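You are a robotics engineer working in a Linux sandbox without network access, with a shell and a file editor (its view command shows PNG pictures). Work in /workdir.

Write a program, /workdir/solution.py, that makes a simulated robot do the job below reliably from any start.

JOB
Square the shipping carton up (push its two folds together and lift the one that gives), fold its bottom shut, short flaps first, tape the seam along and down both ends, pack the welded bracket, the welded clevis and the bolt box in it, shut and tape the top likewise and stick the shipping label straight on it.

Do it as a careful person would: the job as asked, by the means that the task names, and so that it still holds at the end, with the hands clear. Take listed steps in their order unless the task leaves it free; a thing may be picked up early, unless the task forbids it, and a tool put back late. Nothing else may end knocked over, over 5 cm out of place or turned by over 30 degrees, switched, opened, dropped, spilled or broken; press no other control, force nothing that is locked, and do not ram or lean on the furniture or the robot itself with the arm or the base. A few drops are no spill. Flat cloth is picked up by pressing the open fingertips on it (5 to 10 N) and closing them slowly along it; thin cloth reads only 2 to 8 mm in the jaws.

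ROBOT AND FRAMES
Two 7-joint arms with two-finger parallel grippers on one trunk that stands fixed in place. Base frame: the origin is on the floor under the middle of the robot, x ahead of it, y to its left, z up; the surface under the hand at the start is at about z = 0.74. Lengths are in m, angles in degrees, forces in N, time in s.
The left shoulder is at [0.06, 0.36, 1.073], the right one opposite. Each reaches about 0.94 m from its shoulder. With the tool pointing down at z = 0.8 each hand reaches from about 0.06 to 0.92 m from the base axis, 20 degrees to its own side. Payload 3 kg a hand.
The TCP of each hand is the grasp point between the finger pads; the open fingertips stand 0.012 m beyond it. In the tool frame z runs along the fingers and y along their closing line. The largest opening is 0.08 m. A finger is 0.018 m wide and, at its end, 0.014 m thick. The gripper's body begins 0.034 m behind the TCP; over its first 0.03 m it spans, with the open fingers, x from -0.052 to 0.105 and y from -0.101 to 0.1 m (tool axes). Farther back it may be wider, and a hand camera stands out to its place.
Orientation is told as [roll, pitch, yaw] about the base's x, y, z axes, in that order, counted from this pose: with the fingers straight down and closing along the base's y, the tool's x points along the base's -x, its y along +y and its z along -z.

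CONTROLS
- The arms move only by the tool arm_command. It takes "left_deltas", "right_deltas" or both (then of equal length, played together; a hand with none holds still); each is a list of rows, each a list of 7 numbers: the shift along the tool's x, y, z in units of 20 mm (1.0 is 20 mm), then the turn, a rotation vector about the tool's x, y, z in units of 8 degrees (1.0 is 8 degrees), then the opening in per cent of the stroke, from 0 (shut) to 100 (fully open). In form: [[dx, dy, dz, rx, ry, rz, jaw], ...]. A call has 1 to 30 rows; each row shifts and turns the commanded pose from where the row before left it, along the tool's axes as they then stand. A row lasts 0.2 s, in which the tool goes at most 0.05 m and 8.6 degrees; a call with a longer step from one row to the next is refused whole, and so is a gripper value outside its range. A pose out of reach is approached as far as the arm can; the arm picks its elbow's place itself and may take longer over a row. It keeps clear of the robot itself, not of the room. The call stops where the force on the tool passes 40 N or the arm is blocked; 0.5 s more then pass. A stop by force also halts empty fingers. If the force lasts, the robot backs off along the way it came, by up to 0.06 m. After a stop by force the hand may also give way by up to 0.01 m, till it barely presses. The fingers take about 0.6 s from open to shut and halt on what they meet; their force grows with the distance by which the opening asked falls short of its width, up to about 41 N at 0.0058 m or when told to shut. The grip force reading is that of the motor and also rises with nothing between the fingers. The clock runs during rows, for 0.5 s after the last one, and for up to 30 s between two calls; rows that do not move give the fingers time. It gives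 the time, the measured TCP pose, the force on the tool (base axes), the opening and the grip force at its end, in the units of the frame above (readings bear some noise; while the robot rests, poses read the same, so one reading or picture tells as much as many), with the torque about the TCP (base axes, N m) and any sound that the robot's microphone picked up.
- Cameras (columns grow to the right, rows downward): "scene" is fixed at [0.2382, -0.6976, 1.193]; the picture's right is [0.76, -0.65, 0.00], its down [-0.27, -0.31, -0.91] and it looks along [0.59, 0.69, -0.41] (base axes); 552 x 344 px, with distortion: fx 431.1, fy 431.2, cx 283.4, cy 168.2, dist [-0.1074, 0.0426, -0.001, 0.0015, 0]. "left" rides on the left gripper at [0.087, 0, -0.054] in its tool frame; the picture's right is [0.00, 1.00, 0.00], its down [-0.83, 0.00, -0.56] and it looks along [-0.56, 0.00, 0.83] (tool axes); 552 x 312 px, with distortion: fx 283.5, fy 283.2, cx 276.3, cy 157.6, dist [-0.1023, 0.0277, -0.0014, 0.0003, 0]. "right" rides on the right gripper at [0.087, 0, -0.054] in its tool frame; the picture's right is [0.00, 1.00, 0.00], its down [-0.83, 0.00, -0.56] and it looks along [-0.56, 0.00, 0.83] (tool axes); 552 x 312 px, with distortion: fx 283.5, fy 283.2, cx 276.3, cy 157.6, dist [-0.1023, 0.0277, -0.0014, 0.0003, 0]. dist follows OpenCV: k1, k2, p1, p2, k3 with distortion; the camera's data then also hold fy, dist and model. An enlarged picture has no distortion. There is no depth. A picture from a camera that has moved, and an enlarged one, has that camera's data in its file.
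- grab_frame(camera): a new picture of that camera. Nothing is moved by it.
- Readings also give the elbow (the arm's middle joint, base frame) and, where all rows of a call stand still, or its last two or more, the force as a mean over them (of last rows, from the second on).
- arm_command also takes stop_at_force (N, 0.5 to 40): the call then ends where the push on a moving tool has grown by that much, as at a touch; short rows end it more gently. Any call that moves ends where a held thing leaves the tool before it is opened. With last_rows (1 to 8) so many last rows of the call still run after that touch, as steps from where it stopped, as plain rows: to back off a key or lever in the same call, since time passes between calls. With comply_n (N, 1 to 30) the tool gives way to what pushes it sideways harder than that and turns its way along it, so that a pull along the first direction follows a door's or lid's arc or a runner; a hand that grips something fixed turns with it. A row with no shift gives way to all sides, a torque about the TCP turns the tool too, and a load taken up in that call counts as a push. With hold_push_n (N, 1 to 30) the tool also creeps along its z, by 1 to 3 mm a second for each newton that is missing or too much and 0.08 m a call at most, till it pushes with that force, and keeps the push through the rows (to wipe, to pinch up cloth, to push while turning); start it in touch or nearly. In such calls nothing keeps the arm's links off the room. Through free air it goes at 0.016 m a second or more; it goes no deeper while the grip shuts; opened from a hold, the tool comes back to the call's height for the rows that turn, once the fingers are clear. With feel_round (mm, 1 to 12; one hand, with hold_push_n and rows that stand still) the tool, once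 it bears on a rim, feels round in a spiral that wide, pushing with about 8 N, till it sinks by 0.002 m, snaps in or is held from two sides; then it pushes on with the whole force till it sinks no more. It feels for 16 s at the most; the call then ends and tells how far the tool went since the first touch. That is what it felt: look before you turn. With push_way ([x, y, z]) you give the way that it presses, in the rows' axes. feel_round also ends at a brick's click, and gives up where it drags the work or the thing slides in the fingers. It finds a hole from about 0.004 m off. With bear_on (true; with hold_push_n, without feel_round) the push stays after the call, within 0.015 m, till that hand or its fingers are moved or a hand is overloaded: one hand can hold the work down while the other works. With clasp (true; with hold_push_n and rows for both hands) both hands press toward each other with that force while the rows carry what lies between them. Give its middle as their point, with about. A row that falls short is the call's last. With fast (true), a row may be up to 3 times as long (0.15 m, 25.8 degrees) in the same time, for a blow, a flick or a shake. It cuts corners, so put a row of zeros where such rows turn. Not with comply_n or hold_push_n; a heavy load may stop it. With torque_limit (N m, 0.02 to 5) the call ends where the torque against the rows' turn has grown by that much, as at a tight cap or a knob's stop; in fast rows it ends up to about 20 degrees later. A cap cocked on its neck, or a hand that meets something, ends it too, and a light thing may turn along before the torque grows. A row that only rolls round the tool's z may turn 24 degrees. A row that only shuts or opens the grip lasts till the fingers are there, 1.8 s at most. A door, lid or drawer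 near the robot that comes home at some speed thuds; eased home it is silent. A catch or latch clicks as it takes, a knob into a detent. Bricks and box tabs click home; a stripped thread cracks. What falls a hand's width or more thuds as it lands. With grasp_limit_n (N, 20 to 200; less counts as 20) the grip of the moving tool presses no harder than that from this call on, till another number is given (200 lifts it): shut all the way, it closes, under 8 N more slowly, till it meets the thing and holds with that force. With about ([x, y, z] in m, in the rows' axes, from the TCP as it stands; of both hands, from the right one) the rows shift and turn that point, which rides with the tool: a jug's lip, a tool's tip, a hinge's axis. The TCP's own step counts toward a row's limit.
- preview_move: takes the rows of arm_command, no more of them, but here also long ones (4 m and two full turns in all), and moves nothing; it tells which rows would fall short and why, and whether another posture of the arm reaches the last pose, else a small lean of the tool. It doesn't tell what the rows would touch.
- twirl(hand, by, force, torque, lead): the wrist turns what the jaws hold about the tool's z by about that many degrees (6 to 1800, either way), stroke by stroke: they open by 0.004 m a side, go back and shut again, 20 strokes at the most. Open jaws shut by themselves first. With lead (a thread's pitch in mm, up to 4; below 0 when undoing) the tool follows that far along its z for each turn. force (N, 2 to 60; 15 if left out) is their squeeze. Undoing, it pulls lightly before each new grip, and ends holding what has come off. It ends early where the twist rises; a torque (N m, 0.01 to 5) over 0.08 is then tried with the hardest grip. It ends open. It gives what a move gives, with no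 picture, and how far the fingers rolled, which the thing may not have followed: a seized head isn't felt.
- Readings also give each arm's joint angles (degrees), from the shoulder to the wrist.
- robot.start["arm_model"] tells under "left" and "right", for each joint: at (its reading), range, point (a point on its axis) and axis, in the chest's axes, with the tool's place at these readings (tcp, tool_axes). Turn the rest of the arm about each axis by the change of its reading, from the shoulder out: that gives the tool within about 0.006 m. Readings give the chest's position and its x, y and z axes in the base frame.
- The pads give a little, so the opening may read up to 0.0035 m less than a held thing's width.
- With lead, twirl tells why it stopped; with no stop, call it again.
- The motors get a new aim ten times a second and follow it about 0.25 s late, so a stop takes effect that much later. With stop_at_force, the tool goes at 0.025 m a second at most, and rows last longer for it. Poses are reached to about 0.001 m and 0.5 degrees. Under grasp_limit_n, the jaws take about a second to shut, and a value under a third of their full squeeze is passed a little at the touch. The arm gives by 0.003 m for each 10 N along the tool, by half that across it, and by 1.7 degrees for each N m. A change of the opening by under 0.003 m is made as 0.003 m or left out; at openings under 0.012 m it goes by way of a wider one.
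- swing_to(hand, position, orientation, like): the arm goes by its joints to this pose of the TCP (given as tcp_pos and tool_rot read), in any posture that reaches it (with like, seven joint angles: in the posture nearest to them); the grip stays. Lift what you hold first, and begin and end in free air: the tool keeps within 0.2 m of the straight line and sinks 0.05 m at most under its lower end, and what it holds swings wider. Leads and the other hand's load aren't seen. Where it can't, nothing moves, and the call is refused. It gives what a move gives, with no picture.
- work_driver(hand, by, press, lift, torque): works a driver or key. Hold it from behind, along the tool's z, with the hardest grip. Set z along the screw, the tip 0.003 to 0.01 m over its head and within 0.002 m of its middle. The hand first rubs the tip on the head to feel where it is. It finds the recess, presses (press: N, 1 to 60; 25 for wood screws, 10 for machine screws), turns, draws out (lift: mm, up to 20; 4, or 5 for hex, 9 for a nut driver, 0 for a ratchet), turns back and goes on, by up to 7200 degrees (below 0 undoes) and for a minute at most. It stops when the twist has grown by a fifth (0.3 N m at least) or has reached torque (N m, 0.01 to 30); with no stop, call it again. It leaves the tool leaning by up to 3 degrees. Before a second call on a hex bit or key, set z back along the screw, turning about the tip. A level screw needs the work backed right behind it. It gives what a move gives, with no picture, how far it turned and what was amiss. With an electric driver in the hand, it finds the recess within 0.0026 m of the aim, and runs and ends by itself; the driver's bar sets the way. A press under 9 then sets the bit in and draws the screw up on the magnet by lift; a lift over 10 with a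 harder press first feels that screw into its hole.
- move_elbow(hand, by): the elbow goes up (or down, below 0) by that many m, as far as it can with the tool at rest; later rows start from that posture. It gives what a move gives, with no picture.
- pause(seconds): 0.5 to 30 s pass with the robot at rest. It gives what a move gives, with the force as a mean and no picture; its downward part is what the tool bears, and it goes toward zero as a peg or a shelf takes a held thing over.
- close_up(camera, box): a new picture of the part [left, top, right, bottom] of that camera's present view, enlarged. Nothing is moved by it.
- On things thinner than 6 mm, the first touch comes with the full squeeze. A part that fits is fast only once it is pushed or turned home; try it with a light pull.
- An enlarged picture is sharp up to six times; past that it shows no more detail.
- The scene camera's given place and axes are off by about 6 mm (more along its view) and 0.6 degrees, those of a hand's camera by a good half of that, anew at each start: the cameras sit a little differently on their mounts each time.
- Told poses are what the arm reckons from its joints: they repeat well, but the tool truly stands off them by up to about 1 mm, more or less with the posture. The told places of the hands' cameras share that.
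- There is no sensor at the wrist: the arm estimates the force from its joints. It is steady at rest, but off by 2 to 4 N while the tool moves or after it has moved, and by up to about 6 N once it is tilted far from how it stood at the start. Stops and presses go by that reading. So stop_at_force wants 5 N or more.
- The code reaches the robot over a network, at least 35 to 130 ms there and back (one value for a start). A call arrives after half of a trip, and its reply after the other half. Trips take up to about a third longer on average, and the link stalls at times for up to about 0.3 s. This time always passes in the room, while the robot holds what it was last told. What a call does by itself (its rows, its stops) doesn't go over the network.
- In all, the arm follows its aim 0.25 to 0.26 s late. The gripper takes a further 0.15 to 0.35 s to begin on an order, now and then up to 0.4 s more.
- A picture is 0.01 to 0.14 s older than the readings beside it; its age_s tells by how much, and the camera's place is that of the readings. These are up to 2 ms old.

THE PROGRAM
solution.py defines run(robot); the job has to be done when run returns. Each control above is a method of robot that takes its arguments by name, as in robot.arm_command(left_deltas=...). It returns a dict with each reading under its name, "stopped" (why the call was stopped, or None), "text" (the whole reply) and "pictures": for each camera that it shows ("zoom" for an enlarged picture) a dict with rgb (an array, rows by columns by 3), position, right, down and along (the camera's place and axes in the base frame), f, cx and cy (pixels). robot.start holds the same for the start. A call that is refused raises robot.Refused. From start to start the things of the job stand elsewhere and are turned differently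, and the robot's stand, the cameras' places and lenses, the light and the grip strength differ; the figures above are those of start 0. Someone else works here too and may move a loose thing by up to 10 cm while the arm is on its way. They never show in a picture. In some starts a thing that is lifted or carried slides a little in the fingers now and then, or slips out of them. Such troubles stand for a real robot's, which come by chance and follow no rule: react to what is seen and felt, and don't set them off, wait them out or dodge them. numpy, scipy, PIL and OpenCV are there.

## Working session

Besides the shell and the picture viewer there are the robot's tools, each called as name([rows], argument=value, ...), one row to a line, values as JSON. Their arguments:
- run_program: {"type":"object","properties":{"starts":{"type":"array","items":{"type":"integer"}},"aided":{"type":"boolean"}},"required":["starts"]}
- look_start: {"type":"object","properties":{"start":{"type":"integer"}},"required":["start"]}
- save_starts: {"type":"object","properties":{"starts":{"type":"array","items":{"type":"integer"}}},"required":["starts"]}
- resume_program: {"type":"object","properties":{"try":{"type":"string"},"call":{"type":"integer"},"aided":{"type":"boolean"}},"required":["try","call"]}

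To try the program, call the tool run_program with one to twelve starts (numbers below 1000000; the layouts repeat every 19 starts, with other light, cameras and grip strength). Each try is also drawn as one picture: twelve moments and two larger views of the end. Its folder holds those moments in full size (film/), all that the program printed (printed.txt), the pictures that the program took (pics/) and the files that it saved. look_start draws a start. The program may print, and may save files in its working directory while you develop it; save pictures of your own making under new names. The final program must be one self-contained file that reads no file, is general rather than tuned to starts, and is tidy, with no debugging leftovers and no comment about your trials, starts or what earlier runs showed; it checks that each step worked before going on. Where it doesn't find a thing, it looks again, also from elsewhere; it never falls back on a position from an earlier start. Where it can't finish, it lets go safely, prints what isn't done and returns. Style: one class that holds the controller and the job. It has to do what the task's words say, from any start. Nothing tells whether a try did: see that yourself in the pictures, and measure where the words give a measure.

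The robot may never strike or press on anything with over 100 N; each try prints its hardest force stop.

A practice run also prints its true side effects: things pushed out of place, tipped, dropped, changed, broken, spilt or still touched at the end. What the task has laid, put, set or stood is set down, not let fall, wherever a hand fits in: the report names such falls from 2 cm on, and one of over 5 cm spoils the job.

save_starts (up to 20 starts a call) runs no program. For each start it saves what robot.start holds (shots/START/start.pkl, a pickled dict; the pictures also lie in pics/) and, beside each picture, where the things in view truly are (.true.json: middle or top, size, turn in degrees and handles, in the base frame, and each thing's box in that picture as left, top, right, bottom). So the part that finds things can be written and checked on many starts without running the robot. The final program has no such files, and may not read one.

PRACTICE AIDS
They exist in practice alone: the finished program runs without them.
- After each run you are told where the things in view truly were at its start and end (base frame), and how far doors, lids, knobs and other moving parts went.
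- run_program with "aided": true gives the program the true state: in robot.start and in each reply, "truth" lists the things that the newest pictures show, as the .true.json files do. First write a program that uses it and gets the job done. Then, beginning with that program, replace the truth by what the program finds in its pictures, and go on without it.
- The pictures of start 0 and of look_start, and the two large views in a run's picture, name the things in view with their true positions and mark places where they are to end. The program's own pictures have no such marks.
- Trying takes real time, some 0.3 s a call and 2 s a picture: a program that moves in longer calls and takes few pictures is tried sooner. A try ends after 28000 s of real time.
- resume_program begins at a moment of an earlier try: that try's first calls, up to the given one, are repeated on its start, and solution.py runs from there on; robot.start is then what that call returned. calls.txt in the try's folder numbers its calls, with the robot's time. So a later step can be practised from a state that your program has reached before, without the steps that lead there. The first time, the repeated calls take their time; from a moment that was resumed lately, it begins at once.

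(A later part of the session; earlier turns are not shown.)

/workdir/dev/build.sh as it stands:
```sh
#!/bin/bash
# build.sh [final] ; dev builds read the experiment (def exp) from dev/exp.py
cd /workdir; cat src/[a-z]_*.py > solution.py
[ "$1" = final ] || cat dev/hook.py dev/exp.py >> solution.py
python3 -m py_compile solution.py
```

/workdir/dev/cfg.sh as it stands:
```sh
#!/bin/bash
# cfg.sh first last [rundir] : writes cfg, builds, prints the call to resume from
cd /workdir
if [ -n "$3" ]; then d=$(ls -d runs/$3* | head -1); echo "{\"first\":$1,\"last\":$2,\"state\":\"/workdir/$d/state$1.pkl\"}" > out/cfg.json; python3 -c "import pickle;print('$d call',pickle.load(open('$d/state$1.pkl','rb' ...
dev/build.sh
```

```bash
cd /workdir; cat src/f_job*
```

```text
    # ------------------------------------------------------------------ squaring the carton up

    def work_spot(self):
        """Where the upright carton is worked on: in reach of both hands, and midway between the feeder and the gun."""
        return np.array([max(0.67, self.front_edge + 0.09), np.clip(self.midway, -0.27, -0.18), -8.0])

    def flat_spot(self):
        return np.array([self.front_edge + 0.075, max(self.midway - 0.005, -0.32), -90.0])

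    def lay_out(self):
        """Draws the flat carton straight before the robot, where both hands reach its folds."""
        goal = self.flat_spot()
        self.clear_parts(goal[1] + 0.41)
        for _ in range(6):
            place = self.find_lying()
            miss = goal - place[:3]
            if np.all(np.abs(miss) < [0.009, 0.015, 7]):
                return
            # The card only turns with the fingertips while it slides, so a short way is given a bow.
            bow = np.array([0.0, np.clip(abs(miss[2]) * 0.003 - np.hypot(*miss[:2]) / 2, 0.0, 0.05)])
            poses = [(np.array([*(place[:2] + miss[:2] * 1.07 * share + bow * sin(180 * share)), TABLE + 0.018]),
                      hand(place[2] + miss[2] * 1.15 * share + 270)) for share in np.linspace(0, 1, 12)]
            self.rest("left")
            self.jaw["right"] = 100
            self.travel({"right": raised(poses[0], 0.02)}, 0.9)
            self.go("right", poses[0], step=0.004)
            self.go("right", *poses[1:], step=0.01)
            self.shift("right", UP * 0.05, step=0.02)
        raise RuntimeError("the flat carton can't be drawn into reach")

    def open_tube(self):
        """Pushes the folds together, lifts the right one and takes it over the top, well past square."""
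        x, y, heading, shear = self.places["carton"]
        along, shear = way(heading), max(shear, 2.0)
        fold = np.array([x, y, TABLE + 0.014]) - along * (LENGTH + WIDTH * cos(shear)) / 2 - way(heading + 90) * 0.008

        def poses(angle, squeeze):
            away = max(0.0, 0.041 - 0.058 * cos(angle) / sin(angle)) - squeeze * max(0.0, cos(angle))
            left = fold - along * (0.008 + away) if anchored else fold - along * 0.075 + UP * 0.18
            right = fold + along * (LENGTH + 0.0105) + (WIDTH - squeeze) * (along * cos(angle) + UP * sin(angle))
            return (left, hand(heading + 180, 6)), (right, hand(heading, 6))

        anchored = True
        self.jaw = dict.fromkeys(SIGN, 55)
        self.travel({side: raised(pose, 0.05) for side, pose in zip(SIGN, poses(shear, -0.007))}, 0.98)
        if self.go_both(poses(shear, -0.007), stop_at_force=12):
            raise RuntimeError("a finger came down on the carton")
        self.go_both(poses(shear, 0.0))
        angle, squeeze = shear, 0.0
        schedule = [(2, 12), (2.5, 22), (5, 24), (10, 24), (15, 22), (20, 20), (27, 16), (34, 14),
                    *[(goal, 13) for goal in range(41, 98, 7)], (103, 12), (111, 10), (120, 8), (130, 6), (137, 5), (110, 5), (95, 4)]
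        for goal, force in schedule:
            if goal < shear:
                continue
            push = self.force("right") @ (along * cos(angle) + UP * sin(angle))
            harder = np.clip((force - push) / 2200, -0.006, 0.008)
            self.go_both(*[poses(angle + (goal - angle) * t, squeeze + harder * t) for t in (0.25, 0.5, 0.75, 1)])
            angle, squeeze = goal, squeeze + harder
            if angle == 34 and np.linalg.norm(self.pose("right")[0] - self.pose("left")[0]) > 0.377:
                self.go_both(*[poses(back, squeeze) for back in np.linspace(34, 2, 12)], poses(2, -0.007), step=0.01)
                raise RuntimeError("the fold doesn't give")
            if angle == 97:
                anchored = False
                self.go("left", shifted(self.aim["left"], -along * 0.006), poses(angle, squeeze)[0], step=0.03)
        self.shift("right", along * 0.005 + UP * 0.03, step=0.005)

    def stand_up(self):
        """Clasps the lying tube by its ends and stands it on its top flaps; the hands end high enough to clear the feeder."""
        def hold(centre, gap, roll, azimuth=90):
            return clasp(centre, azimuth, gap, roll, 48)

        x, y, heading, _ = self.places["carton"]
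        start = np.array([x, y, TABLE + 0.085]) - way(heading + 90) * 0.018
        ahead = self.front_edge + 0.105
        end = np.array([ahead, max(self.work_spot()[1], 0.26 - np.sqrt(0.765 ** 2 - (ahead - 0.08) ** 2)), ON_FLAPS + 0.0175])
        high = [1, 1, 0] * end + UP * 0.925
        self.jaw = dict.fromkeys(SIGN, 55)
        self.travel(dict(zip(SIGN, hold(start + UP * 0.06, 0.144, -33, heading + 180))), 0.98)
        self.go_both(hold(start, 0.129, -33, heading + 180))
        self.go_both(hold(start, 0.108, -33, heading + 180), step=0.003)
        self.go_both(hold(start + UP * 0.09, 0.108, -33, heading + 180), hold(high, 0.108, -33), step=0.02)
        self.go_both(*[hold(high, 0.108, roll) for roll in range(-27, 58, 6)])
        self.go_both(hold(end, 0.108, 57), step=0.01)
        self.level, self.places["carton"] = ON_FLAPS, np.array([ahead - 0.007, end[1], -90.0, 90.0])
        self.go_both(hold(end, 0.128, 57), step=0.005)
        self.go_both(hold(end + UP * 0.05, 0.134, 45), hold(end + UP * 0.14, 0.154, 0))

    def stands(self):
        """Whether the tube has come to stand; else notes where it lies."""
        if self.level:
            with suppress(RuntimeError):
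                self.find_standing((0, 0))
                return True
        self.level = None
        self.find_lying()
        return False

    def square_up(self):
        self.lay_out()
        self.repeat(self.open_tube, lambda: self.find_lying()[3] > 70)
        self.repeat(self.stand_up, self.stands, 3)

    # ------------------------------------------------------------------ folding the flaps

    def on_short(self, sign, angle, gap, radius=0.052, y=0.0):
        return on_flap(self.at(sign * (LENGTH + BOARD) / 2, y, SHORT_HINGE - LONG_HINGE), sign * way(self.heading), angle, radius, gap)

    def on_long(self, sign, angle, gap, radius, x=0.0):
        return on_flap(self.at(x, sign * (WIDTH + BOARD) / 2), sign * way(self.heading + 90), angle, radius, gap)

    def push_long(self, sign, angle, gap=0.0):
        """The pose that pushes the left (+1) or right (-1) long flap to this angle."""
        rotation = hand(self.heading + 90 * sign, np.interp(angle, (-30, 0), (35, 52)))
        return touch(rotation, *self.on_long(sign, angle, gap, np.interp(angle, (0, 55), (0.069, 0.047))))

    def crease_both_shorts(self):
        """Folds both short flaps of the crosswise tube well over at once, so that they stay leaning in."""
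        def poses(angle, gap=0.0):
            rotations = {sign: hand(self.heading + 22 - 90 * sign) for sign in (-1, 1)}
            return [touch(rotation, *self.on_short(sign, angle, gap), -np.sign(sign * rotation[:, 1] @ way(self.heading)))
                    for sign, rotation in rotations.items()]

        self.jaw = dict.fromkeys(SIGN, 100)
        self.travel(dict(zip(SIGN, poses(0, 0.013))), 1.07)
        self.go_both(poses(0), step=0.01)
        self.go_both(*[poses(angle) for angle in range(5, 121, 5)])
        self.go_both(*[poses(angle, 0.003) for angle in range(111, 54, -8)])
        self.go_both([raised(pose, 0.08) for pose in poses(55, 0.003)])

    def turn_carton(self):
        """Pinches the near long flap and slides the tube round to the work spot, its seam pointing away."""
        start, goal = self.places["carton"][:3], self.work_spot()
        arm = -way(start[2] + 90) * (WIDTH + BOARD) / 2
        steps = [start, (start[0], goal[1], start[2]), *np.linspace((start[0], goal[1], start[2]), (start[0], *goal[1:]), 17), goal]
        poses = [(np.array([x, y, 0.972]) + turn(UP, heading - start[2]) @ arm, hand(heading)) for x, y, heading in steps]
        self.rest("left")
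        self.jaw["right"] = 40
        self.travel({"right": raised(poses[0], 0.05)})
        self.go("right", poses[0], step=0.02)
        self.grip("right", 0)
        self.go("right", *poses[1:], step=0.01)
        self.places["carton"] = np.array([*goal, 90.0])
        self.grip("right", 60)
        self.shift("right", UP * 0.07)

    def tuck_longs(self, start):
        """Holds the short flaps down till the left long flap is over them, and then brings the right one over."""
        between = self.at(0, -0.046, -0.008), hand(self.heading - 90)
        self.jaw = dict.fromkeys(SIGN, 100)
        self.travel({"left": raised(self.push_long(1, start, 0.03), 0.1), "right": raised(between, 0.14)})
        self.go_both((self.push_long(1, start, 0.01), raised(between, 0.07)), step=0.02)
        self.go("right", between, step=0.008)
        self.go("left", *[self.push_long(1, angle) for angle in np.arange(start, 65, 4)])
        self.go_both(*[(self.push_long(1, 64 + 4 * k), raised(between, 0.033 * k)) for k in (1, 2, 3, 4)])
        self.go("right", raised(self.push_long(-1, start, 0.03), 0.1), self.push_long(-1, start, 0.02), step=0.025, jaw=60)
        self.go("right", *[self.push_long(-1, angle) for angle in np.arange(start, 81, 4)], step=0.008)

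    def catch_longs(self):
        """Brings both long flaps most of the way down again from where they have sprung back to."""
        self.jaw = {"left": 100, "right": 60}
        self.travel({side: self.push_long(sign, 12, 0.012) for side, sign in SIGN.items()})
        self.go_both(*[(self.push_long(1, angle), self.push_long(-1, angle)) for angle in range(12, 81, 4)])

    def hold_longs(self):
        """Presses the long flaps home and leaves the left hand holding both, at the near end of the seam."""
        self.go_both(*[(self.push_long(1, angle), self.push_long(-1, angle)) for angle in (85, 89, 93)])
        self.press("right", self.push_long(-1, 93), 9)
        self.go("left", *[self.push_long(1, angle, 0.003) for angle in (80, 65, 50, 35, 18)])
        self.go("left", raised(self.push_long(1, 18, 0.01), 0.02), jaw=0)
        slanted = hand(self.heading + 150, 25)
        finger = np.sign(slanted[:, 1] @ way(self.heading + 90))
        self.go("left", *[touch(slanted, *self.on_long(1, angle, gap, 0.056, -0.07), finger, 0)
                          for angle, gap in [(18, 0.012), *((angle, 0) for angle in range(18, 89, 5))]])
        across = self.at(-0.075, 0, 0.002) - slanted @ [0.009, 0, 0.012], slanted
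        self.go("left", raised(across, 0.001), jaw=45, step=0.005)
        self.press("left", across, 12)
        self.shift("right", [0, -0.02, 0.1], step=0.02)

    def in_place(self, *stands, sides=SIGN):
        """Whether the upright carton is found at the work spot."""
        self.find_standing(*stands, sides=sides)
        return np.all(np.abs(self.work_spot() - self.places["carton"][:3]) < [0.014, 0.03, 6])

    def fold_bottom(self):
        self.repeat(self.crease_both_shorts, lambda: self.find_standing((58, 0), (0, 0))[::2].min() > 40)
        self.repeat(self.turn_carton, lambda: self.in_place((58, 0)))
        self.tuck_longs(0)
        self.hold_longs()

    def crease_each_short(self):
        """Folds the short flaps of the packed carton well over in turn, while the left hand holds its rim."""
        def pose(sign, angle, gap=0.0):
            return touch(hand(self.heading + 180), *self.on_short(sign, angle, gap, np.interp(angle, (0, 50), (0.066, 0.052)), -0.025))

        rim = touch(hand(self.heading + 90, 45), self.at(0, 0.074, 0.002), UP)
        self.rest("left", "right")
        self.jaw = {"left": 5, "right": 60}
        self.travel({"left": raised(rim, 0.01)})
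        self.go("left", raised(rim, -0.009), step=0.004)
        for sign in (-1, 1):
            self.travel({"right": pose(sign, 0, 0.012)}, 0.96)
            self.go("right", *[pose(sign, angle) for angle in range(0, 121, 5)])
            self.go("right", *[pose(sign, angle, 0.004) for angle in range(107, 54, -13)])
        self.go_both([raised(self.aim[side], 0.1) for side in SIGN])

    def raise_longs(self):
        """Brings the spread long flaps upright, from where they spring back only a little."""
        def poses(outward, gap=0.0):
            if outward < 35:
                return [touch(hand(self.heading + 90 * sign, 35), *self.on_long(sign, -outward, gap, 0.066)) for sign in (1, -1)]
            rotations = {sign: hand(self.heading + 90 * sign, 35) for sign in (1, -1)}
            return [(self.on_long(sign, -outward, -BOARD / 2, FLAP)[0] + sign * way(self.heading + 90) * (gap - 0.001)
                     - rotation @ [-0.009, 0, 0.003], rotation) for sign, rotation in rotations.items()]

        self.jaw = dict.fromkeys(SIGN, 80)
        self.travel(dict(zip(SIGN, poses(78, 0.013))), 0.97, step=0.03)
        self.go_both(*[poses(outward) for outward in np.linspace(78, 0, 20)])
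        self.go_both(*[poses(outward, outward / 4400) for outward in np.linspace(6, 35, 6)])
        self.go_both([raised(pose, 0.08) for pose in poses(35, 0.008)])

    def fold_top(self):
        self.find_standing((0, -75))
        self.repeat(self.crease_each_short, lambda: self.find_standing((60, -75), (0, -75))[::2].min() > 40)
        self.repeat(self.raise_longs, lambda: self.find_standing((60, -27), (60, -75))[1::2].min() > -42)
        self.tuck_longs(-32)
        self.hold_longs()

    # ------------------------------------------------------------------ taping

    def gun_pose(self, x, h, pitch, normal=90, force=0.0, point=ROLLER, y=0.0):
        """The pose that puts a point of the gun at (x, h) over the seam and presses with force against the normal."""
        outward = np.array([cos(normal), sin(normal)])
        frame = np.array([[-sin(pitch), cos(pitch)], [cos(pitch), sin(pitch)]])
        lever = frame @ point
        across = np.array([-lever[1], lever[0]])
        give = force * (0.00042 * outward + 0.022 * across * (across @ outward))
        x, h = np.array([x, h]) - give - lever
        rotation = axes(UP * cos(pitch) - way(self.heading) * sin(pitch), way(self.heading + 90))
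        return self.at(x, y, h + 0.0005), turn(rotation[:, 1], -GUN_LEAN) @ rotation

    def grip_handle(self, grasp):
        self.jaw["right"] = 100
        self.travel({"right": raised(grasp, 0.06)}, 0.92)
        if self.go("right", grasp, stop_at_force=12) or abs(self.grip("right", 0) - 0.022) > 0.003:
            raise RuntimeError("the tape gun's handle isn't in the jaws")

    def take_gun(self):
        """Grips the gun by its handle and lifts it."""
        x, y, heading = self.places["gun"]
        grasp = np.array([x, y, TABLE]) + turn(UP, heading) @ GUN_GRIP, hand(heading + 180, GUN_LEAN)
        self.grip_handle(grasp)
        self.carried, self.gun_home = ("right", "gun", grasp), self.places["gun"]
        self.shift("right", UP * 0.03, step=0.015)

    def longest_stroke(self, points, spin=0.0):
        """Poses of the right fingertips along as many of the points as some stance reaches; an upright hand turns by spin."""
< truncated lines 257-317 >
...e" or not self.tip_gun():
                self.drag_gun()

        def restored():
            self.find("gun", "right")
            return near() and "gun" not in self.tipped

        if self.gun_home is not None and not restored():
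            self.repeat(mend, restored, 12)
        self.gun_home = None

    def gun_route(self):
        """Poses that stand the gun up beside the carton and take it round to the far end, its head low over the work top."""
        start, facing = self.carried[2]
        corners = [self.gun_pose(x, 0, 5, y=y) for x, y in ((0.06, -0.17), (0.145, -0.13), (0.145, 0))]
        bulk = np.vstack(placed(BOUNDS["gun"], self.places["gun"])) - start
        spin = Rotation.from_matrix(corners[0][1] @ facing.T).as_rotvec()
        route = []
        for share in np.linspace(0.125, 1, 8):
            rotation = Rotation.from_rotvec(spin * share).as_matrix()
            height = TABLE + 0.025 - (bulk @ rotation[2]).min()
            route.append((np.array([*(start + (corners[0][0] - start) * share)[:2], height]), rotation @ facing))
        return route + [raised(corner, height - corner[0][2]) for corner in corners[1:]]

    def beside_carton(self):
        """The pose through which the gun passes between lying flat and standing over the seam."""
        return self.at(0.03, -0.26) * [1, 1, 0] + UP * 0.98, self.gun_pose(0, 0, 45)[1]

    def tape_end(self, sign, pitch):
        """Rolls the tape onto the far (+1) or near (-1) end, in short strokes: the jaws bear most under a growing push."""
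        x, normal = sign * (LENGTH / 2 + BOARD + ROLLER_RADIUS), 90 - 90 * sign
        # Going down, the roller would catch on the wall's upper edge, so there it only dabs.
        strokes = [(h, h + 0.013) for h in np.linspace(-0.054, -0.015, 4)] if sign > 0 else [
            (-0.008, -0.008), (-0.015, -0.028), (-0.029, -0.042), (-0.043, -0.056)]
        for begin, end in strokes:
            self.go("right", self.gun_pose(x, begin, pitch, normal, -2), self.gun_pose(x, begin, pitch, normal, 6),
                    self.gun_pose(x, end, pitch, normal, 10), self.gun_pose(x, end, pitch, normal, -2), step=0.004)

    def cut_tape(self):
        """Tips the gun till its blade bites."""
        for pitch, force in ((44, 6), (41, 8), (44, 12), (38, 10)):
            self.go("right", self.gun_pose(-0.119, -0.033, pitch, point=BLADE), step=0.006)
            self.go("right", self.gun_pose(-LENGTH / 2 - BOARD, -0.033, pitch, 180, force, BLADE), step=0.003)
            if "snap" in self.state["text"]:
                return

    def draw_tape(self):
        """Rolls the tape up the far end, along the seam and down the near end, and cuts it there."""
        gun = self.gun_pose
        self.go("right", *self.gun_route(), gun(0.14, -0.054, 5))
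        self.go("right", gun(0.133, -0.054, 5), step=0.01)
        self.tape_end(1, 5)
        self.go("right", gun(0.129, -0.002, 5), gun(0.129, 0.012, 5), gun(0.122, 0.021, 5), gun(0.106, 0.021, 5), step=0.006)
        self.go("right", gun(0.106, 0.014, 5), step=0.003)
        top = 0.014 - self.press("right", self.aim["right"], 5)
        self.go("right", gun(0, top, 5), step=0.008)
        hold = touch(hand(self.heading + 90, 45), *self.on_long(1, 90, 0, 0.027))
        self.shift("left", UP * 0.03, step=0.01)
        self.go("left", shifted(self.aim["left"], way(self.heading + 90) * 0.06), raised(hold, 0.03), jaw=100)
        self.go("left", raised(hold, -0.001), step=0.01)
        self.press("left", hold, 18)
        self.go("right", gun(-0.106, top, 10), step=0.008)
        self.go("right", gun(-0.108, 0.02, 14), gun(-0.12, 0.02, 25), gun(-0.131, 0.012, 35), gun(-0.133, -0.002, 50),
                gun(-0.131, -0.007, 60), step=0.008)
        self.tape_end(-1, 60)
        self.go("right", gun(-0.131, -0.055, 60), step=0.004)
        self.cut_tape()
        self.go("right", gun(-0.14, -0.05, 42), gun(-0.145, 0.03, 25), step=0.015)

    def return_gun(self):
        self.go("right", self.gun_pose(-0.03, 0.06, 15, y=-0.03), self.gun_pose(0.05, 0.05, 20, y=-0.17), self.beside_carton(),
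                raised(self.carried[2], 0.05))
        self.set_down(self.carried[2])
        self.gun_home = None

    def taped(self):
        """Whether tape shows all along the seam and down both ends."""
        self.find_standing((90, 90), (90, 35))
        views = self.view_standing(0, SIGN)
        self.rest("left")
        for sign in (1, -1):
            views += self.look(right=(self.at(sign * 0.085, 0), self.heading + 90 - 90 * sign, CAMERA_TILT, 0.17))
        track = [(x, BOARD, UP) for x in np.linspace(-0.095, 0.095, 14)]
        track += [(sign * (LENGTH / 2 + BOARD), h, sign * way(self.heading)) for sign in (1, -1) for h in (-0.016, -0.03, -0.044)]
        for x, h, outward in track:
            points = np.array([self.at(x, y, h) for y in (-0.04, -0.012, 0.012, 0.04)])
            if not any(self.sample(view, view["tint"][..., 0], points) @ [-0.5, 0.5, 0.5, -0.5] > 0.06
                       for view in views if (view["origin"] - points[0]) @ outward > 0.02):
                return False
        return True

    def holds_flaps(self):
        return np.linalg.norm(self.aim["left"][0] - self.at(-0.075, 0)) < 0.05

    def tape_once(self):
        if not (self.holds_flaps() and self.in_place((90, 90), sides=["right"])):
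            self.restore_gun()
            if not self.in_place((87, 35), (90, 90)):
                self.repeat(self.slide_home, lambda: self.in_place((87, 35), (90, 90)), 3)
            self.catch_longs()
            self.hold_longs()
            self.find_standing((90, 90), sides=["right"])
        self.find("gun", "right")
        if not self.holds_flaps():
            raise RuntimeError("the flaps have sprung up")
        self.take_gun()
        self.draw_tape()
        self.return_gun()
        self.shift("left", UP * 0.08)

    def tape(self):
        self.repeat(self.tape_once, self.taped, 6)
        with suppress(RuntimeError):
            self.restore_gun()

    # ------------------------------------------------------------------ packing

    def astride(self):
        return [(self.at(0, 0.22 * sign, 0.12), hand(180 + 55 * sign)) for sign in SIGN.values()]

    def clasp_walls(self, centre):
        """Comes down on both sides of the upright carton and clasps its long walls."""
        def hold(height, gap):
            return clasp(centre + UP * height, self.heading + 90, gap, 0, -60)

        self.rest("left", "right")
        self.jaw = dict.fromkeys(SIGN, 60)
        self.travel(dict(zip(SIGN, self.astride())))
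        self.go_both(hold(0.15, 0.14), hold(0, 0.095))
        self.go_both(hold(0, 0.072), step=0.003)

    def unclasp(self, level):
        """Lets go of the carton at the work spot."""
        self.level, self.places["carton"] = level, np.array([*self.work_spot(), 90.0])
        for aside, up, step in ((0.028, 0, 0.005), (0.03, 0.15, 0.045)):
            self.go_both([shifted(self.aim[side], way(self.heading + 90) * aside * sign + UP * up) for side, sign in SIGN.items()], step=step)

    def slide_home(self):
        """Clasps a carton that has been pushed aside and slides it back to the work spot."""
        x, y, heading = self.work_spot()
        self.clasp_walls(self.at(0, 0, -0.02))
        self.go_both(clasp(np.array([x, y, self.at(0, 0, -0.018)[2]]), heading + 90, 0.072, 0, -60), step=0.008)
        self.unclasp(self.level)
        self.go_both(self.astride())

    def flip(self):
        """Clasps the carton by its long walls and turns it end over end onto its taped bottom."""
        goal = self.work_spot()
        start = self.at(0.02, 0) * [1, 1, 0] + UP * 0.845
        high, end = (np.array([*goal[:2], height]) - way(goal[2]) * 0.02 for height in (0.945, 0.827))

        def hold(centre, roll, heading=goal[2]):
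            return clasp(centre, heading + 90, 0.072, -roll, np.interp(roll, (0, 90, 120, 180), (-60, -80, -90, -135)))

        self.clasp_walls(start)
        self.go_both(hold(start + UP * 0.05, 0, self.heading), hold(high, 0), step=0.02)
        self.go_both(*[hold(high, roll) for roll in range(5, 181, 5)])
        self.go_both(hold(end + UP * 0.02, 180), step=0.015)
        self.go_both(hold(end - UP * 0.004, 180), step=0.003, stop_at_force=6)
        self.unclasp(ON_BOTTOM)

    def spread(self):
        """Bends both long flaps far out, so that a hand can come down on the rim."""
        def poses(outward, gap=0.0):
            contacts = {sign: self.on_long(sign, -outward, -BOARD - gap, 0.058, -0.022) for sign in (1, -1)}
            return [touch(hand(self.heading + 90 * sign, 22), point, -normal) for sign, (point, normal) in contacts.items()]

        self.jaw = dict.fromkeys(SIGN, 80)
        self.travel(dict(zip(SIGN, poses(0, 0.012))), 0.98, step=0.03)
        self.go_both(*[poses(outward) for outward in range(0, 146, 5)])
        self.go_both(*[poses(outward) for outward in range(138, 84, -7)])
        self.go_both([raised(pose, 0.08) for pose in poses(89)])

    def put_in(self, name):
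        """Brings a part into the right hand's reach, takes it and lowers it into its corner of the carton."""
        self.find_standing((0, -75))
        for _ in range(4):
            self.find(name, "left" if self.places[name][1] > 0.15 else "right")
            if self.best_grasp("right", name, self.places[name], True) is None:
                self.relay(name, self.places["carton"][1] + 0.28)
                continue
            self.rest("left")
            if self.pick("right", name, True) is not None:
                break
        else:
            raise RuntimeError(f"the {name} can't be brought into reach")
        x, y, azimuth = {"bracket": (0.046, 0.029, 180), "clevis": (0.044, -0.033, 180), "bolt box": (-0.046, 0, 0)}[name]
        width = self.state["right_width"]
        pose = self.at(x, np.sign(y) * min(abs(y), 0.047 - width / 2), -0.036), hand(self.heading + azimuth)
        self.travel({"right": (self.at(x / 2, 0.18, 0.085), pose[1])}, 0.928, step=0.035)
        self.go("right", (self.at(x, 0.04, 0.06), pose[1]), *[raised(pose, height) for height in (0.03, 0.02, 0.013, 0.008, 0.004, 0)])
        self.carried = None
        self.grip("right", min(100, (width + 0.01) / 0.0008))
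        self.shift("right", UP * 0.17, step=0.03)

    def packed(self, name):
        """Whether the part shows on the carton's floor."""
        self.rest("left")
        view, = self.look(right=(self.at(0, 0, -0.08), self.heading + 180, 8, 0.32))
        inside = self.paint(view, placed([block((-0.1, 0.1), (-0.06, 0.06), (0, 0.04))], self.places["carton"]))
        return bool(self.blobs(self.colour(view, name) * inside))

    def turn_over(self):
        self.flip()
        self.find_standing((0, 0))
        self.repeat(self.spread, lambda: self.find_standing((0, -75), (0, 0))[1::2].max() < -60, 3)

    def pack(self):
        for name in PARTS:
            self.repeat(lambda: self.put_in(name), lambda: self.packed(name), 7)
            del self.places[name]

    # ------------------------------------------------------------------ labelling

    def take_label(self):
        """Pinches the label's free end and peels it off the feeder."""
        x, y, heading = self.find("feeder", "left")
        grasp = pinch(np.array([x, y, TABLE + LABEL_HEIGHT + 0.001]) - way(heading) * PANEL / 2, heading, 36, 0.022)
        self.jaw["left"] = 90
        self.travel({"left": shifted(grasp, -way(heading) * 0.07 + UP * 0.06)})
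        self.go("left", shifted(grasp, -way(heading) * 0.05), step=0.02)
        if self.go("left", grasp, stop_at_force=9):
            raise RuntimeError("a finger met the feeder")
        self.grip("left", 0)
        self.go("left", *[shifted(grasp, -way(heading) * back + UP * up) for back, up in ((0.005, 0.02), (0.015, 0.05), (0.03, 0.12))],
                step=0.01)

    def lay_label(self):
        """Lays the label along the seam, far end first, pushes it on and slides the fingers off it."""
        def pose(slope):
            hinge = self.at(1.5 * PANEL, 0, 0.002) + 2 * PANEL * (UP * sin(slope) - way(self.heading) * cos(slope))
            return pinch(hinge, self.heading, np.interp(slope, (0, 50), (55, 33)), 0.024)

        self.go("left", raised(pose(50), 0.06), jaw=0)
        self.go("left", raised(pose(50), 0.01), step=0.02)
        self.go("left", *[pose(slope) for slope in range(50, 9, -5)], step=0.005)
        idle = self.force("left")[2]
        self.go("left", pose(5), pose(0), step=0.005)
        self.press("left", pose(0), idle + 10)
        self.grip("left", 12)
        self.shift("left", -0.036 * self.aim["left"][1][:, 2], step=0.004)
        self.shift("left", [-0.03, 0, 0.06])
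        self.rest("left")

    def rub_label(self):
        self.jaw["right"] = 50
        for panel in (1, 0, -1):
            middle = np.array([*self.places["label"][:2], self.at(0, 0, 0.002)[2]]) + way(self.heading) * panel * PANEL
            pad = touch(hand(self.heading + 180), middle, UP)
            self.travel({"right": raised(pad, 0.006)}, 0.88, step=0.02)
            self.go("right", raised(pad, -0.005), step=0.002)
        self.shift("right", UP * 0.05, step=0.02)

    def labelled(self):
        """Whether the label shows on the carton's top; notes its place."""
        views = self.look(right=(self.at(0, 0), self.heading + 180, 10, 0.24))
        guesses = [(*self.at(x, y)[:2], self.heading + turned)
                   for x in (0, -0.03, 0.03) for y in (0, -0.02, 0.02) for turned in (0, -20, 20)]
        self.places["label"], match = self.search(
            views, "label", lambda place: placed(SHAPES["label"], place, self.at(0, 0, 0.002)[2]), guesses, (0.03, 0.03, 10))
        return match > 0.6

    def label(self):
        self.rest("right")
        self.repeat(self.take_label, lambda: 0.00015 < self.state["left_width"] < 0.002)
        self.repeat(self.lay_label, self.labelled, 3)
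        self.rub_label()
        if not self.labelled() or abs(self.places["label"][2] - self.heading) > 5:
            raise RuntimeError("the label doesn't sit straight")

    def steps(self):
        return [("look round", self.survey), ("square the carton up", self.square_up),
                ("fold the bottom shut", self.fold_bottom), ("tape the bottom", self.tape),
                ("turn the carton over", self.turn_over), ("pack the parts", self.pack),
                ("fold the top shut", self.fold_top), ("tape the top", self.tape), ("stick the label on", self.label)]

    def work(self):
        steps = self.steps()
        for index, (_, step) in enumerate(steps):
            try:
                step()
            except (RuntimeError, self.robot.Refused) as trouble:
                print(f"Stopped, since {trouble}. Not done: " + ", ".join(name for name, _ in steps[index:]))
                self.let_go()
                break
        self.rest("left", "right")


def run(robot):
    Packer(robot).work()
```

```bash
cd /workdir; dev/cfg.sh 0 8; cat out/cfg.json; cat src/b_motion.py
```

```text
{"first":0,"last":8}
class Packer:
    """The controller and the job."""

    def __init__(self, robot):
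        self.robot = robot
        self.state = robot.start
        self.aim = {side: self.pose(side) for side in SIGN}
        self.jaw = {side: 100.0 for side in SIGN}
        self.mount = {side: np.zeros(6) for side in SIGN}
        self.grey = {}
        self.front_edge, self.left_edge, self.midway = 0.5, 0.62, 0.0
        self.places = {}
        self.level = None
        self.carried = None
        self.gun_home = None
        self.tipped = {}

    # ------------------------------------------------------------------ moving

    def pose(self, side):
        rotation = Rotation.from_euler("xyz", self.state[side + "_tool_rot"], degrees=True).as_matrix()
        return np.array(self.state[side + "_tcp_pos"]), rotation @ TOOL_DOWN

    def force(self, side):
        return np.array(self.state[side + "_force"])

    def move(self, routes, step=0.045, **options):
        """Plays each hand's poses together, in rows of at most step; True if a touch that was asked for ended it."""
        rows = {side: [] for side in routes}
        for poses in zip(*routes.values()):
            legs = {}
            for side, (position, rotation) in zip(routes, poses):
                start, facing = self.aim[side]
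                legs[side] = position - start, Rotation.from_matrix(facing.T @ rotation).as_rotvec(), facing
                self.aim[side] = position, rotation
            count = int(np.ceil(max(max(np.linalg.norm(shift) / step, np.linalg.norm(spin) / np.radians(8.4), 0.5)
                                    for shift, spin, _ in legs.values()) - 1e-6))
            for side, (shift, spin, facing) in legs.items():
                for i in range(count):
                    local = (facing @ Rotation.from_rotvec(spin * i / count).as_matrix()).T @ shift
                    rows[side].append([*(local / count / 0.02).tolist(), *(np.degrees(spin) / count / 8).tolist(),
                                       float(self.jaw[side])])
        for first in range(0, max(map(len, rows.values())), 30):
            self.state = self.robot.arm_command(**{side + "_deltas": rows[side][first:first + 30] for side in rows}, **options)
            if self.state["stopped"] or "out of reach" in self.state["text"]:
                short = max(np.linalg.norm(self.pose(side)[0] - self.aim[side][0]) for side in routes)
                self.aim.update({side: self.pose(side) for side in (SIGN if self.state["stopped"] else routes)})
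                if self.state["stopped"] and "stop_at_force" in options:
                    return True
                if self.state["stopped"] or short > 0.01:
                    raise RuntimeError(self.state["stopped"] or "a pose is out of reach")
        return False

    def go(self, side, *poses, jaw=None, **options):
        if jaw is not None:
            self.jaw[side] = jaw
        return self.move({side: poses}, **options)

    def go_both(self, *pairs, jaw=None, **options):
        if jaw is not None:
            self.jaw = dict.fromkeys(SIGN, jaw)
        return self.move(dict(zip(SIGN, zip(*pairs))), **options)

    def shift(self, side, vector, **options):
        return self.go(side, shifted(self.aim[side], vector), **options)

    def grip(self, side, jaw):
        self.go(side, self.aim[side], jaw=jaw)
        return self.state[side + "_width"]

    @staticmethod
    def wrist_angle(side, rotation):
        """The camera's azimuth, counted on within the range that this wrist turns through."""
        middle = 180 - 55 * SIGN[side]
        return middle + wrap(bearing(rotation[:, 0]) - middle)

    def reaches(self, side, pose, margin=0.0):
        arm = pose[0] - 0.207 * pose[1][:, 2] - [0.06, 0.36 * SIGN[side], 1.073]
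        twist = self.wrist_angle(side, pose[1]) - bearing(arm) - (180 - 45 * SIGN[side])
        return np.linalg.norm(arm) < 0.785 - margin and abs(twist) < 145 and pose[0][1] * SIGN[side] > margin - 0.3

    def travel(self, goals, height=1.05, **options):
        """Up to a free height, across while the wrist turns the way it can, and on to each goal."""
        routes = {}
        for side, goal in goals.items():
            start = self.aim[side]
            first, last = (raised(pose, max(0.0, height - pose[0][2])) for pose in (start, goal))
            begin, end = self.wrist_angle(side, start[1]), self.wrist_angle(side, goal[1])
            spin = Rotation.from_matrix(turn(UP, begin - end) @ goal[1] @ start[1].T).as_rotvec()
            across = [(first[0] + (last[0] - first[0]) * t,
                       turn(UP, (end - begin) * t) @ Rotation.from_rotvec(spin * t).as_matrix() @ start[1]) for t in (0.5, 1)]
            routes[side] = [first, *across, goal]
        self.move(routes, **options)

    def rest(self, *sides):
        """Takes the hands out of the way and their elbows back up."""
        spots = {side: (np.array([0.5, 0.5 * SIGN[side], 1.07]), hand(180)) for side in sides}
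        spots = {side: spot for side, spot in spots.items() if np.linalg.norm(spot[0] - self.aim[side][0]) > 0.01}
        if spots:
            self.travel(spots)
        for side in sides:
            if abs(self.state[side + "_joint angles"][2]) > 25:
                with suppress(self.robot.Refused):
                    self.state = self.robot.swing_to(hand=side, position=self.aim[side][0].tolist(), orientation=[0.0, 0.0, 0.0],
                                                     like=[-15.0 * SIGN[side], -12.0, 0.0, 135.0, 0.0, 60.0, -15.0 * SIGN[side]])
                self.aim[side] = self.pose(side)

    def press(self, side, pose, force):
        """Sinks from a pose that is in touch till the hand presses down with about this force; gives the depth."""
        depth = 0.0
        for _ in range(3):
            missing = force - self.force(side)[2]
            if abs(missing) < 2:
                break
            depth = np.clip(depth + missing / 2800, -0.012, 0.014)
            self.go(side, raised(pose, -depth), step=0.003)
        return depth

    def set_down(self, pose):
        """Lowers the carried thing onto the work top and draws the hand up from it."""
        side = self.carried[0]
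        self.go(side, raised(pose, 0.012), step=0.02)
        self.go(side, raised(pose, -0.001), stop_at_force=8)
        self.carried = None
        self.grip(side, min(100, (self.state[side + "_width"] + 0.026) / 0.0008))
        self.shift(side, UP * 0.1)

    def let_go(self):
        """Puts back what is still carried, opens the hands a little and draws them up from whatever they touch."""
        self.state = self.robot.pause(seconds=0.8)
        self.aim = {side: self.pose(side) for side in SIGN}
        if self.carried:
            side, name, grasp = self.carried
            if self.state[side + "_width"] > 0.002:
                with suppress(RuntimeError):
                    self.shift(side, [0, -0.15, 0.02] if name == "gun" else UP * max(0.03, 0.96 - self.aim[side][0][2]), step=0.02)
                with suppress(RuntimeError):
                    if name == "gun":
                        self.go(side, self.beside_carton())
                    self.travel({side: raised(grasp, 0.05)}, 0.0 if name == "gun" else 0.96, step=0.03)
                    self.set_down(grasp)
            if self.carried:
                self.places[name], self.carried = np.array([*self.pose(side)[0][:2], self.places[name][2]]), None
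        for side in SIGN:
            with suppress(RuntimeError):
                self.grip(side, min(100, self.state[side + "_width"] / 0.0008 + 25))
        for side in SIGN:
            with suppress(RuntimeError):
                self.shift(side, -0.02 * self.aim[side][1][:, 2], step=0.01)
                self.shift(side, UP * max(0.0, 1.03 - self.aim[side][0][2]), step=0.03)
        for side in (*SIGN, *SIGN):
            with suppress(RuntimeError):
                self.rest(side)

    def repeat(self, action, done, tries=4):
        """Does the action till done() finds that it has worked."""
        reason = "it has no effect"
        for _ in range(tries):
            try:
                action()
            except (RuntimeError, self.robot.Refused) as trouble:
                reason = str(trouble)
                self.let_go()
            if done():
                return
        raise RuntimeError(reason)

    def view_pose(self, side, target, azimuth, tilt, distance):
        """A viewpoint on target; where it is too far for the arm, a more slanting one from nearer the shoulder."""
        target = np.array([*target, TABLE][:3])
        toward = azimuth + wrap(bearing([0.06, 0.36 * SIGN[side]] - target[:2]) - azimuth)
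        for share in np.arange(0, 1.01, 0.05):
            pose = viewpoint(target, azimuth + (toward - azimuth) * share, tilt + 35 * share, distance + 0.15 * share)
            if self.reaches(side, pose, 0.01):
                break
        return pose

    def look(self, height=1.05, **wishes):
        """Views for each hand's (target, azimuth, tilt, distance)."""
        self.travel({side: self.view_pose(side, *wish) for side, wish in wishes.items()}, height)
        self.aim.update({side: self.pose(side) for side in wishes if np.linalg.norm(self.pose(side)[0] - self.aim[side][0]) > 0.0025})
        return [self.shoot(side) for side in wishes]
```

run_program(starts=[209,210,214,215,216,217,218,219,220,221,222,223], aided=true)

```text
start 209: the program ran to its end; ended at 580 s after 299 calls; force stops 0; side effects: none; picture: runs/092_start209/film.png
truly, at the start (base frame, m): shipping carton middle [0.73, -0.075, 0.742], turned -90.0 degrees; welded bracket middle [0.712, 0.127, 0.759], turned -101.0 degrees; shipping carton inside top [0.685, -0.075, 0.818], turned -90.0 degrees; welded clevis middle [0.706, 0.284, 0.759], turned 32.0 degrees; bolt box middle [0.587, 0.106, 0.756], turned 147.0 degrees; shipping label middle [0.82, 0.14, 0.815], turned -90.0 degrees; shipping carton back bottom flap middle [0.641, -0.225, 0.751], turned to 0.0 degrees (shut 90.0, open 0.0); shipping carton right bottom flap middle [0.645, -0.26, 0.744], turned to -0.0 degrees (shut 90.0, open 0.0); shipping carton back wall middle [0.73, -0.225, 0.751], turned to 178.0 degrees (shut 90.0, open 0.0); shipping carton right wall middle [0.73, -0.26, 0.744], turned to 2.0 degrees (shut 90.0, open 0.0); shipping carton front bottom flap middle [0.641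, -0.075, 0.742], turned to 0.0 degrees (shut 90.0, open 0.0); shipping carton left bottom flap middle [0.645, -0.04, 0.748], turned to 0.0 degrees (shut 90.0, open 0.0); shipping carton back top flap middle [0.819, -0.225, 0.751], turned to 0.0 degrees (shut 90.0, open 0.0); shipping carton right top flap middle [0.815, -0.26, 0.744], turned to -0.0 degrees (shut 90.0, open 0.0); shipping carton left wall middle [0.73, -0.04, 0.748], turned to 2.0 degrees (shut 90.0, open 0.0); red tape gun middle [0.744, -0.456, 0.769], turned 10.0 degrees
truly, at the end (base frame, m): shipping carton middle [0.773, -0.368, 0.792], turned -143.0 degrees; welded bracket middle [0.743, -0.255, 0.766], turned 36.0 degrees; shipping carton inside top [0.727, -0.306, 0.748], turned -143.0 degrees; welded clevis middle [0.78, -0.307, 0.767], turned 36.0 degrees; bolt box middle [0.626, -0.17, 0.756], turned -9.0 degrees; shipping label middle [0.82, 0.14, 0.815], turned -90.0 degrees; shipping carton right top flap middle [0.635, -0.375, 0.877], turned to -0.0 degrees (shut 90.0, open 0.0); shipping carton back top flap middle [0.653, -0.218, 0.849], turned to -81.8 degrees (shut 90.0, open 0.0); shipping carton right wall middle [0.634, -0.375, 0.792], turned to 87.4 degrees (shut 90.0, open 0.0); shipping carton front top flap middle [0.795, -0.398, 0.854], turned to -74.1 degrees (shut 90.0, open 0.0); shipping carton back wall middle [0.676, -0.249, 0.792], turned to 92.6 degrees (shut 90.0, open 0.0); shipping carton left top flap middle [0.814, -0.242, 0.877], turned to 0.0 degrees (shut 90.0, open 0.0); label feeder middle [0.846, 0.14, 0.777], turned -90.0 degrees; shipping carton right bottom flap middle [0.664, -0.351, 0.745], turned to 89.7 degrees (shut 90.0, open 0.0); shipping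 carton back bottom flap middle [0.699, -0.279, 0.742], turned to 90.0 degrees (shut 90.0, open 0.0); red tape gun middle [0.746, -0.457, 0.769], turned 9.0 degrees
truly, parts that move: shipping carton back bottom flap turns from 90 (shut) to 0 (open) degrees: 0 at the start, -2.3 to 90.3 on the way, 90 at the end; shipping carton right bottom flap turns from 90 (shut) to 0 (open) degrees: -0 at the start, -0 to 117.1 on the way, 89.7 at the end; shipping carton back wall turns from 90 (shut) to 0 (open) degrees: 178 at the start, 45 to 178 on the way, 92.6 at the end; shipping carton right wall turns from 90 (shut) to 0 (open) degrees: 2 at the start, 2 to 135 on the way, 87.4 at the end; shipping carton front bottom flap turns from 90 (shut) to 0 (open) degrees: 0 at the start, -1.3 to 90.3 on the way, 90 at the end; shipping carton left bottom flap turns from 90 (shut) to 0 (open) degrees: 0 at the start, 0 to 112.2 on the way, 89.7 at the end; shipping carton back top flap turns from 90 (shut) to 0 (open) degrees: 0 at the start, -151.9 to 7.5 on the way, -81.8 at the end; shipping carton right top flap turns from 90 (shut) to 0 (open) degrees: -0 at the start, -0 to -0 on the way, -0 at the end
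RuntimeError: the upright carton can't be made out

start 210: the program ran to its end; ended at 572 s after 295 calls; force stops 0; side effects: none; picture: runs/092_start210/film.png
truly, at the start (base frame, m): shipping carton middle [0.743, -0.088, 0.742], turned -95.0 degrees; welded bracket middle [0.848, 0.287, 0.759], turned -32.0 degrees; shipping carton inside top [0.699, -0.084, 0.818], turned -95.0 degrees; welded clevis middle [0.751, 0.363, 0.759], turned -174.0 degrees; bolt box middle [0.693, 0.172, 0.756], turned 153.0 degrees; shipping label middle [0.893, 0.136, 0.815], turned -80.0 degrees; shipping carton back bottom flap middle [0.64, -0.229, 0.751], turned to 0.0 degrees (shut 90.0, open 0.0); shipping carton front bottom flap middle [0.655, -0.079, 0.742], turned to 0.0 degrees (shut 90.0, open 0.0); shipping carton left bottom flap middle [0.662, -0.045, 0.748], turned to 0.0 degrees (shut 90.0, open 0.0); shipping carton back wall middle [0.729, -0.237, 0.751], turned to 178.0 degrees (shut 90.0, open 0.0); shipping carton left wall middle [0.746, -0.053, 0.748], turned to 2.0 degrees (shut 90.0, open 0.0); shipping carton back top flap middle [0.817, -0.246, 0.751], turned to 0.0 degrees (shut 90.0, open 0.0); shipping carton front top flap middle [0.832, -0.096, 0.742], turned to 0.0 degrees (shut 90.0, open 0.0); shipping carton left top flap middle [0.831, -0.061, 0.748], turned to 0.0 degrees (shut 90.0, open 0.0)
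truly, at the end (base frame, m): shipping carton middle [0.759, -0.384, 0.792], turned -149.0 degrees; welded bracket middle [0.741, -0.268, 0.766], turned 31.0 degrees; shipping carton inside top [0.719, -0.318, 0.748], turned -149.0 degrees; welded clevis middle [0.771, -0.324, 0.766], turned -150.0 degrees; bolt box middle [0.613, -0.179, 0.756], turned -11.0 degrees; shipping label middle [0.893, 0.136, 0.815], turned -80.0 degrees; shipping carton right top flap middle [0.621, -0.378, 0.877], turned to -0.0 degrees (shut 90.0, open 0.0); shipping carton back top flap middle [0.654, -0.223, 0.846], turned to -86.0 degrees (shut 90.0, open 0.0); shipping carton right wall middle [0.62, -0.378, 0.792], turned to 87.4 degrees (shut 90.0, open 0.0); shipping carton front top flap middle [0.778, -0.415, 0.854], turned to -73.9 degrees (shut 90.0, open 0.0); shipping carton back wall middle [0.674, -0.256, 0.792], turned to 92.6 degrees (shut 90.0, open 0.0); shipping carton left top flap middle [0.812, -0.262, 0.877], turned to 0.0 degrees (shut 90.0, open 0.0); shipping carton right bottom flap middle [0.652, -0.357, 0.745], turned to 89.7 degrees (shut 90.0, open 0.0); shipping carton back bottom flap middle [0.693, -0.289, 0.742], turned to 90.0 degrees (shut 90.0, open 0.0); shipping carton front bottom flap middle [0.739, -0.351, 0.742], turned to 90.0 degrees (shut 90.0, open 0.0); label feeder middle [0.919, 0.14, 0.777], turned -80.0 degrees
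truly, parts that move: shipping carton back bottom flap turns from 90 (shut) to 0 (open) degrees: 0 at the start, -1.3 to 90.3 on the way, 90 at the end; shipping carton front bottom flap turns from 90 (shut) to 0 (open) degrees: 0 at the start, -1.4 to 90.3 on the way, 90 at the end; shipping carton left bottom flap turns from 90 (shut) to 0 (open) degrees: 0 at the start, 0 to 112.7 on the way, 89.7 at the end; shipping carton back wall turns from 90 (shut) to 0 (open) degrees: 178 at the start, 45 to 178 on the way, 92.6 at the end; shipping carton left wall turns from 90 (shut) to 0 (open) degrees: 2 at the start, 2 to 135 on the way, 87.4 at the end; shipping carton back top flap turns from 90 (shut) to 0 (open) degrees: 0 at the start, -154 to 8.4 on the way, -86 at the end; shipping carton front top flap turns from 90 (shut) to 0 (open) degrees: 0 at the start, -142.9 to 4.2 on the way, -73.9 at the end; shipping carton left top flap turns from 90 (shut) to 0 (open) degrees: 0 at the start, 0 to 0 on the way, 0 at the end
RuntimeError: the upright carton can't be made out

start 214: the program ran to its end; ended at 645 s after 329 calls; force stops 0; side effects: none; picture: runs/092_start214/film.png
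truly, at the start (base frame, m): shipping carton middle [0.713, -0.323, 0.742], turned -73.0 degrees; welded bracket middle [0.687, -0.113, 0.759], turned -3.0 degrees; shipping carton inside top [0.67, -0.336, 0.818], turned -73.0 degrees; welded clevis middle [0.78, 0.083, 0.759], turned 149.0 degrees; bolt box middle [0.718, -0.015, 0.756], turned 123.0 degrees; shipping label middle [0.852, -0.087, 0.815], turned -106.0 degrees; shipping carton left bottom flap middle [0.621, -0.314, 0.748], turned to 0.0 degrees (shut 90.0, open 0.0); label feeder middle [0.877, -0.094, 0.777], turned -106.0 degrees; shipping carton front bottom flap middle [0.628, -0.349, 0.742], turned to 0.0 degrees (shut 90.0, open 0.0); shipping carton left wall middle [0.702, -0.289, 0.748], turned to 2.0 degrees (shut 90.0, open 0.0)
truly, at the end (base frame, m): shipping carton middle [0.767, -0.448, 0.792], turned -140.0 degrees; welded bracket middle [0.732, -0.336, 0.766], turned 40.0 degrees; shipping carton inside top [0.718, -0.389, 0.748], turned -140.0 degrees; welded clevis middle [0.771, -0.387, 0.766], turned -141.0 degrees; bolt box middle [0.59, -0.248, 0.775], turned 150.0 degrees; shipping label middle [0.852, -0.087, 0.815], turned -106.0 degrees; shipping carton right top flap middle [0.63, -0.463, 0.877], turned to -0.0 degrees (shut 90.0, open 0.0); shipping carton back top flap middle [0.64, -0.305, 0.846], turned to -85.5 degrees (shut 90.0, open 0.0); shipping carton right wall middle [0.63, -0.463, 0.792], turned to 87.4 degrees (shut 90.0, open 0.0); shipping carton front top flap middle [0.791, -0.476, 0.854], turned to -73.3 degrees (shut 90.0, open 0.0); shipping carton back wall middle [0.664, -0.334, 0.792], turned to 92.6 degrees (shut 90.0, open 0.0);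 shipping carton left top flap middle [0.802, -0.32, 0.877], turned to 0.0 degrees (shut 90.0, open 0.0); shipping carton right bottom flap middle [0.658, -0.437, 0.745], turned to 89.7 degrees (shut 90.0, open 0.0); label feeder middle [0.877, -0.094, 0.777], turned -106.0 degrees; shipping carton back bottom flap middle [0.689, -0.364, 0.742], turned to 90.0 degrees (shut 90.0, open 0.0); shipping carton front bottom flap middle [0.743, -0.419, 0.742], turned to 90.0 degrees (shut 90.0, open 0.0)
truly, parts that move: shipping carton left bottom flap turns from 90 (shut) to 0 (open) degrees: 0 at the start, 0 to 117.7 on the way, 89.7 at the end; shipping carton front bottom flap turns from 90 (shut) to 0 (open) degrees: 0 at the start, -2 to 90.3 on the way, 90 at the end; shipping carton left wall turns from 90 (shut) to 0 (open) degrees: 2 at the start, 2 to 135 on the way, 87.4 at the end; shipping carton back bottom flap turns from 90 (shut) to 0 (open) degrees: 0 at the start, -1.3 to 90.3 on the way, 90 at the end; shipping carton back wall turns from 90 (shut) to 0 (open) degrees: 178 at the start, 45 to 178 on the way, 92.6 at the end; shipping carton right bottom flap turns from 90 (shut) to 0 (open) degrees: -0 at the start, -0 to 118.9 on the way, 89.7 at the end; shipping carton right wall turns from 90 (shut) to 0 (open) degrees: 2 at the start, 2 to 135 on the way, 87.4 at the end; shipping carton left top flap turns from 90 (shut) to 0 (open) degrees: 0 at the start, 0 to 0 on the way, 0 at the end
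RuntimeError: the upright carton can't be made out

start 215: the program ran to its end; ended at 747 s after 374 calls; force stops 0; side effects: welded clevis was let fall 2 cm into its place; picture: runs/092_start215/film.png
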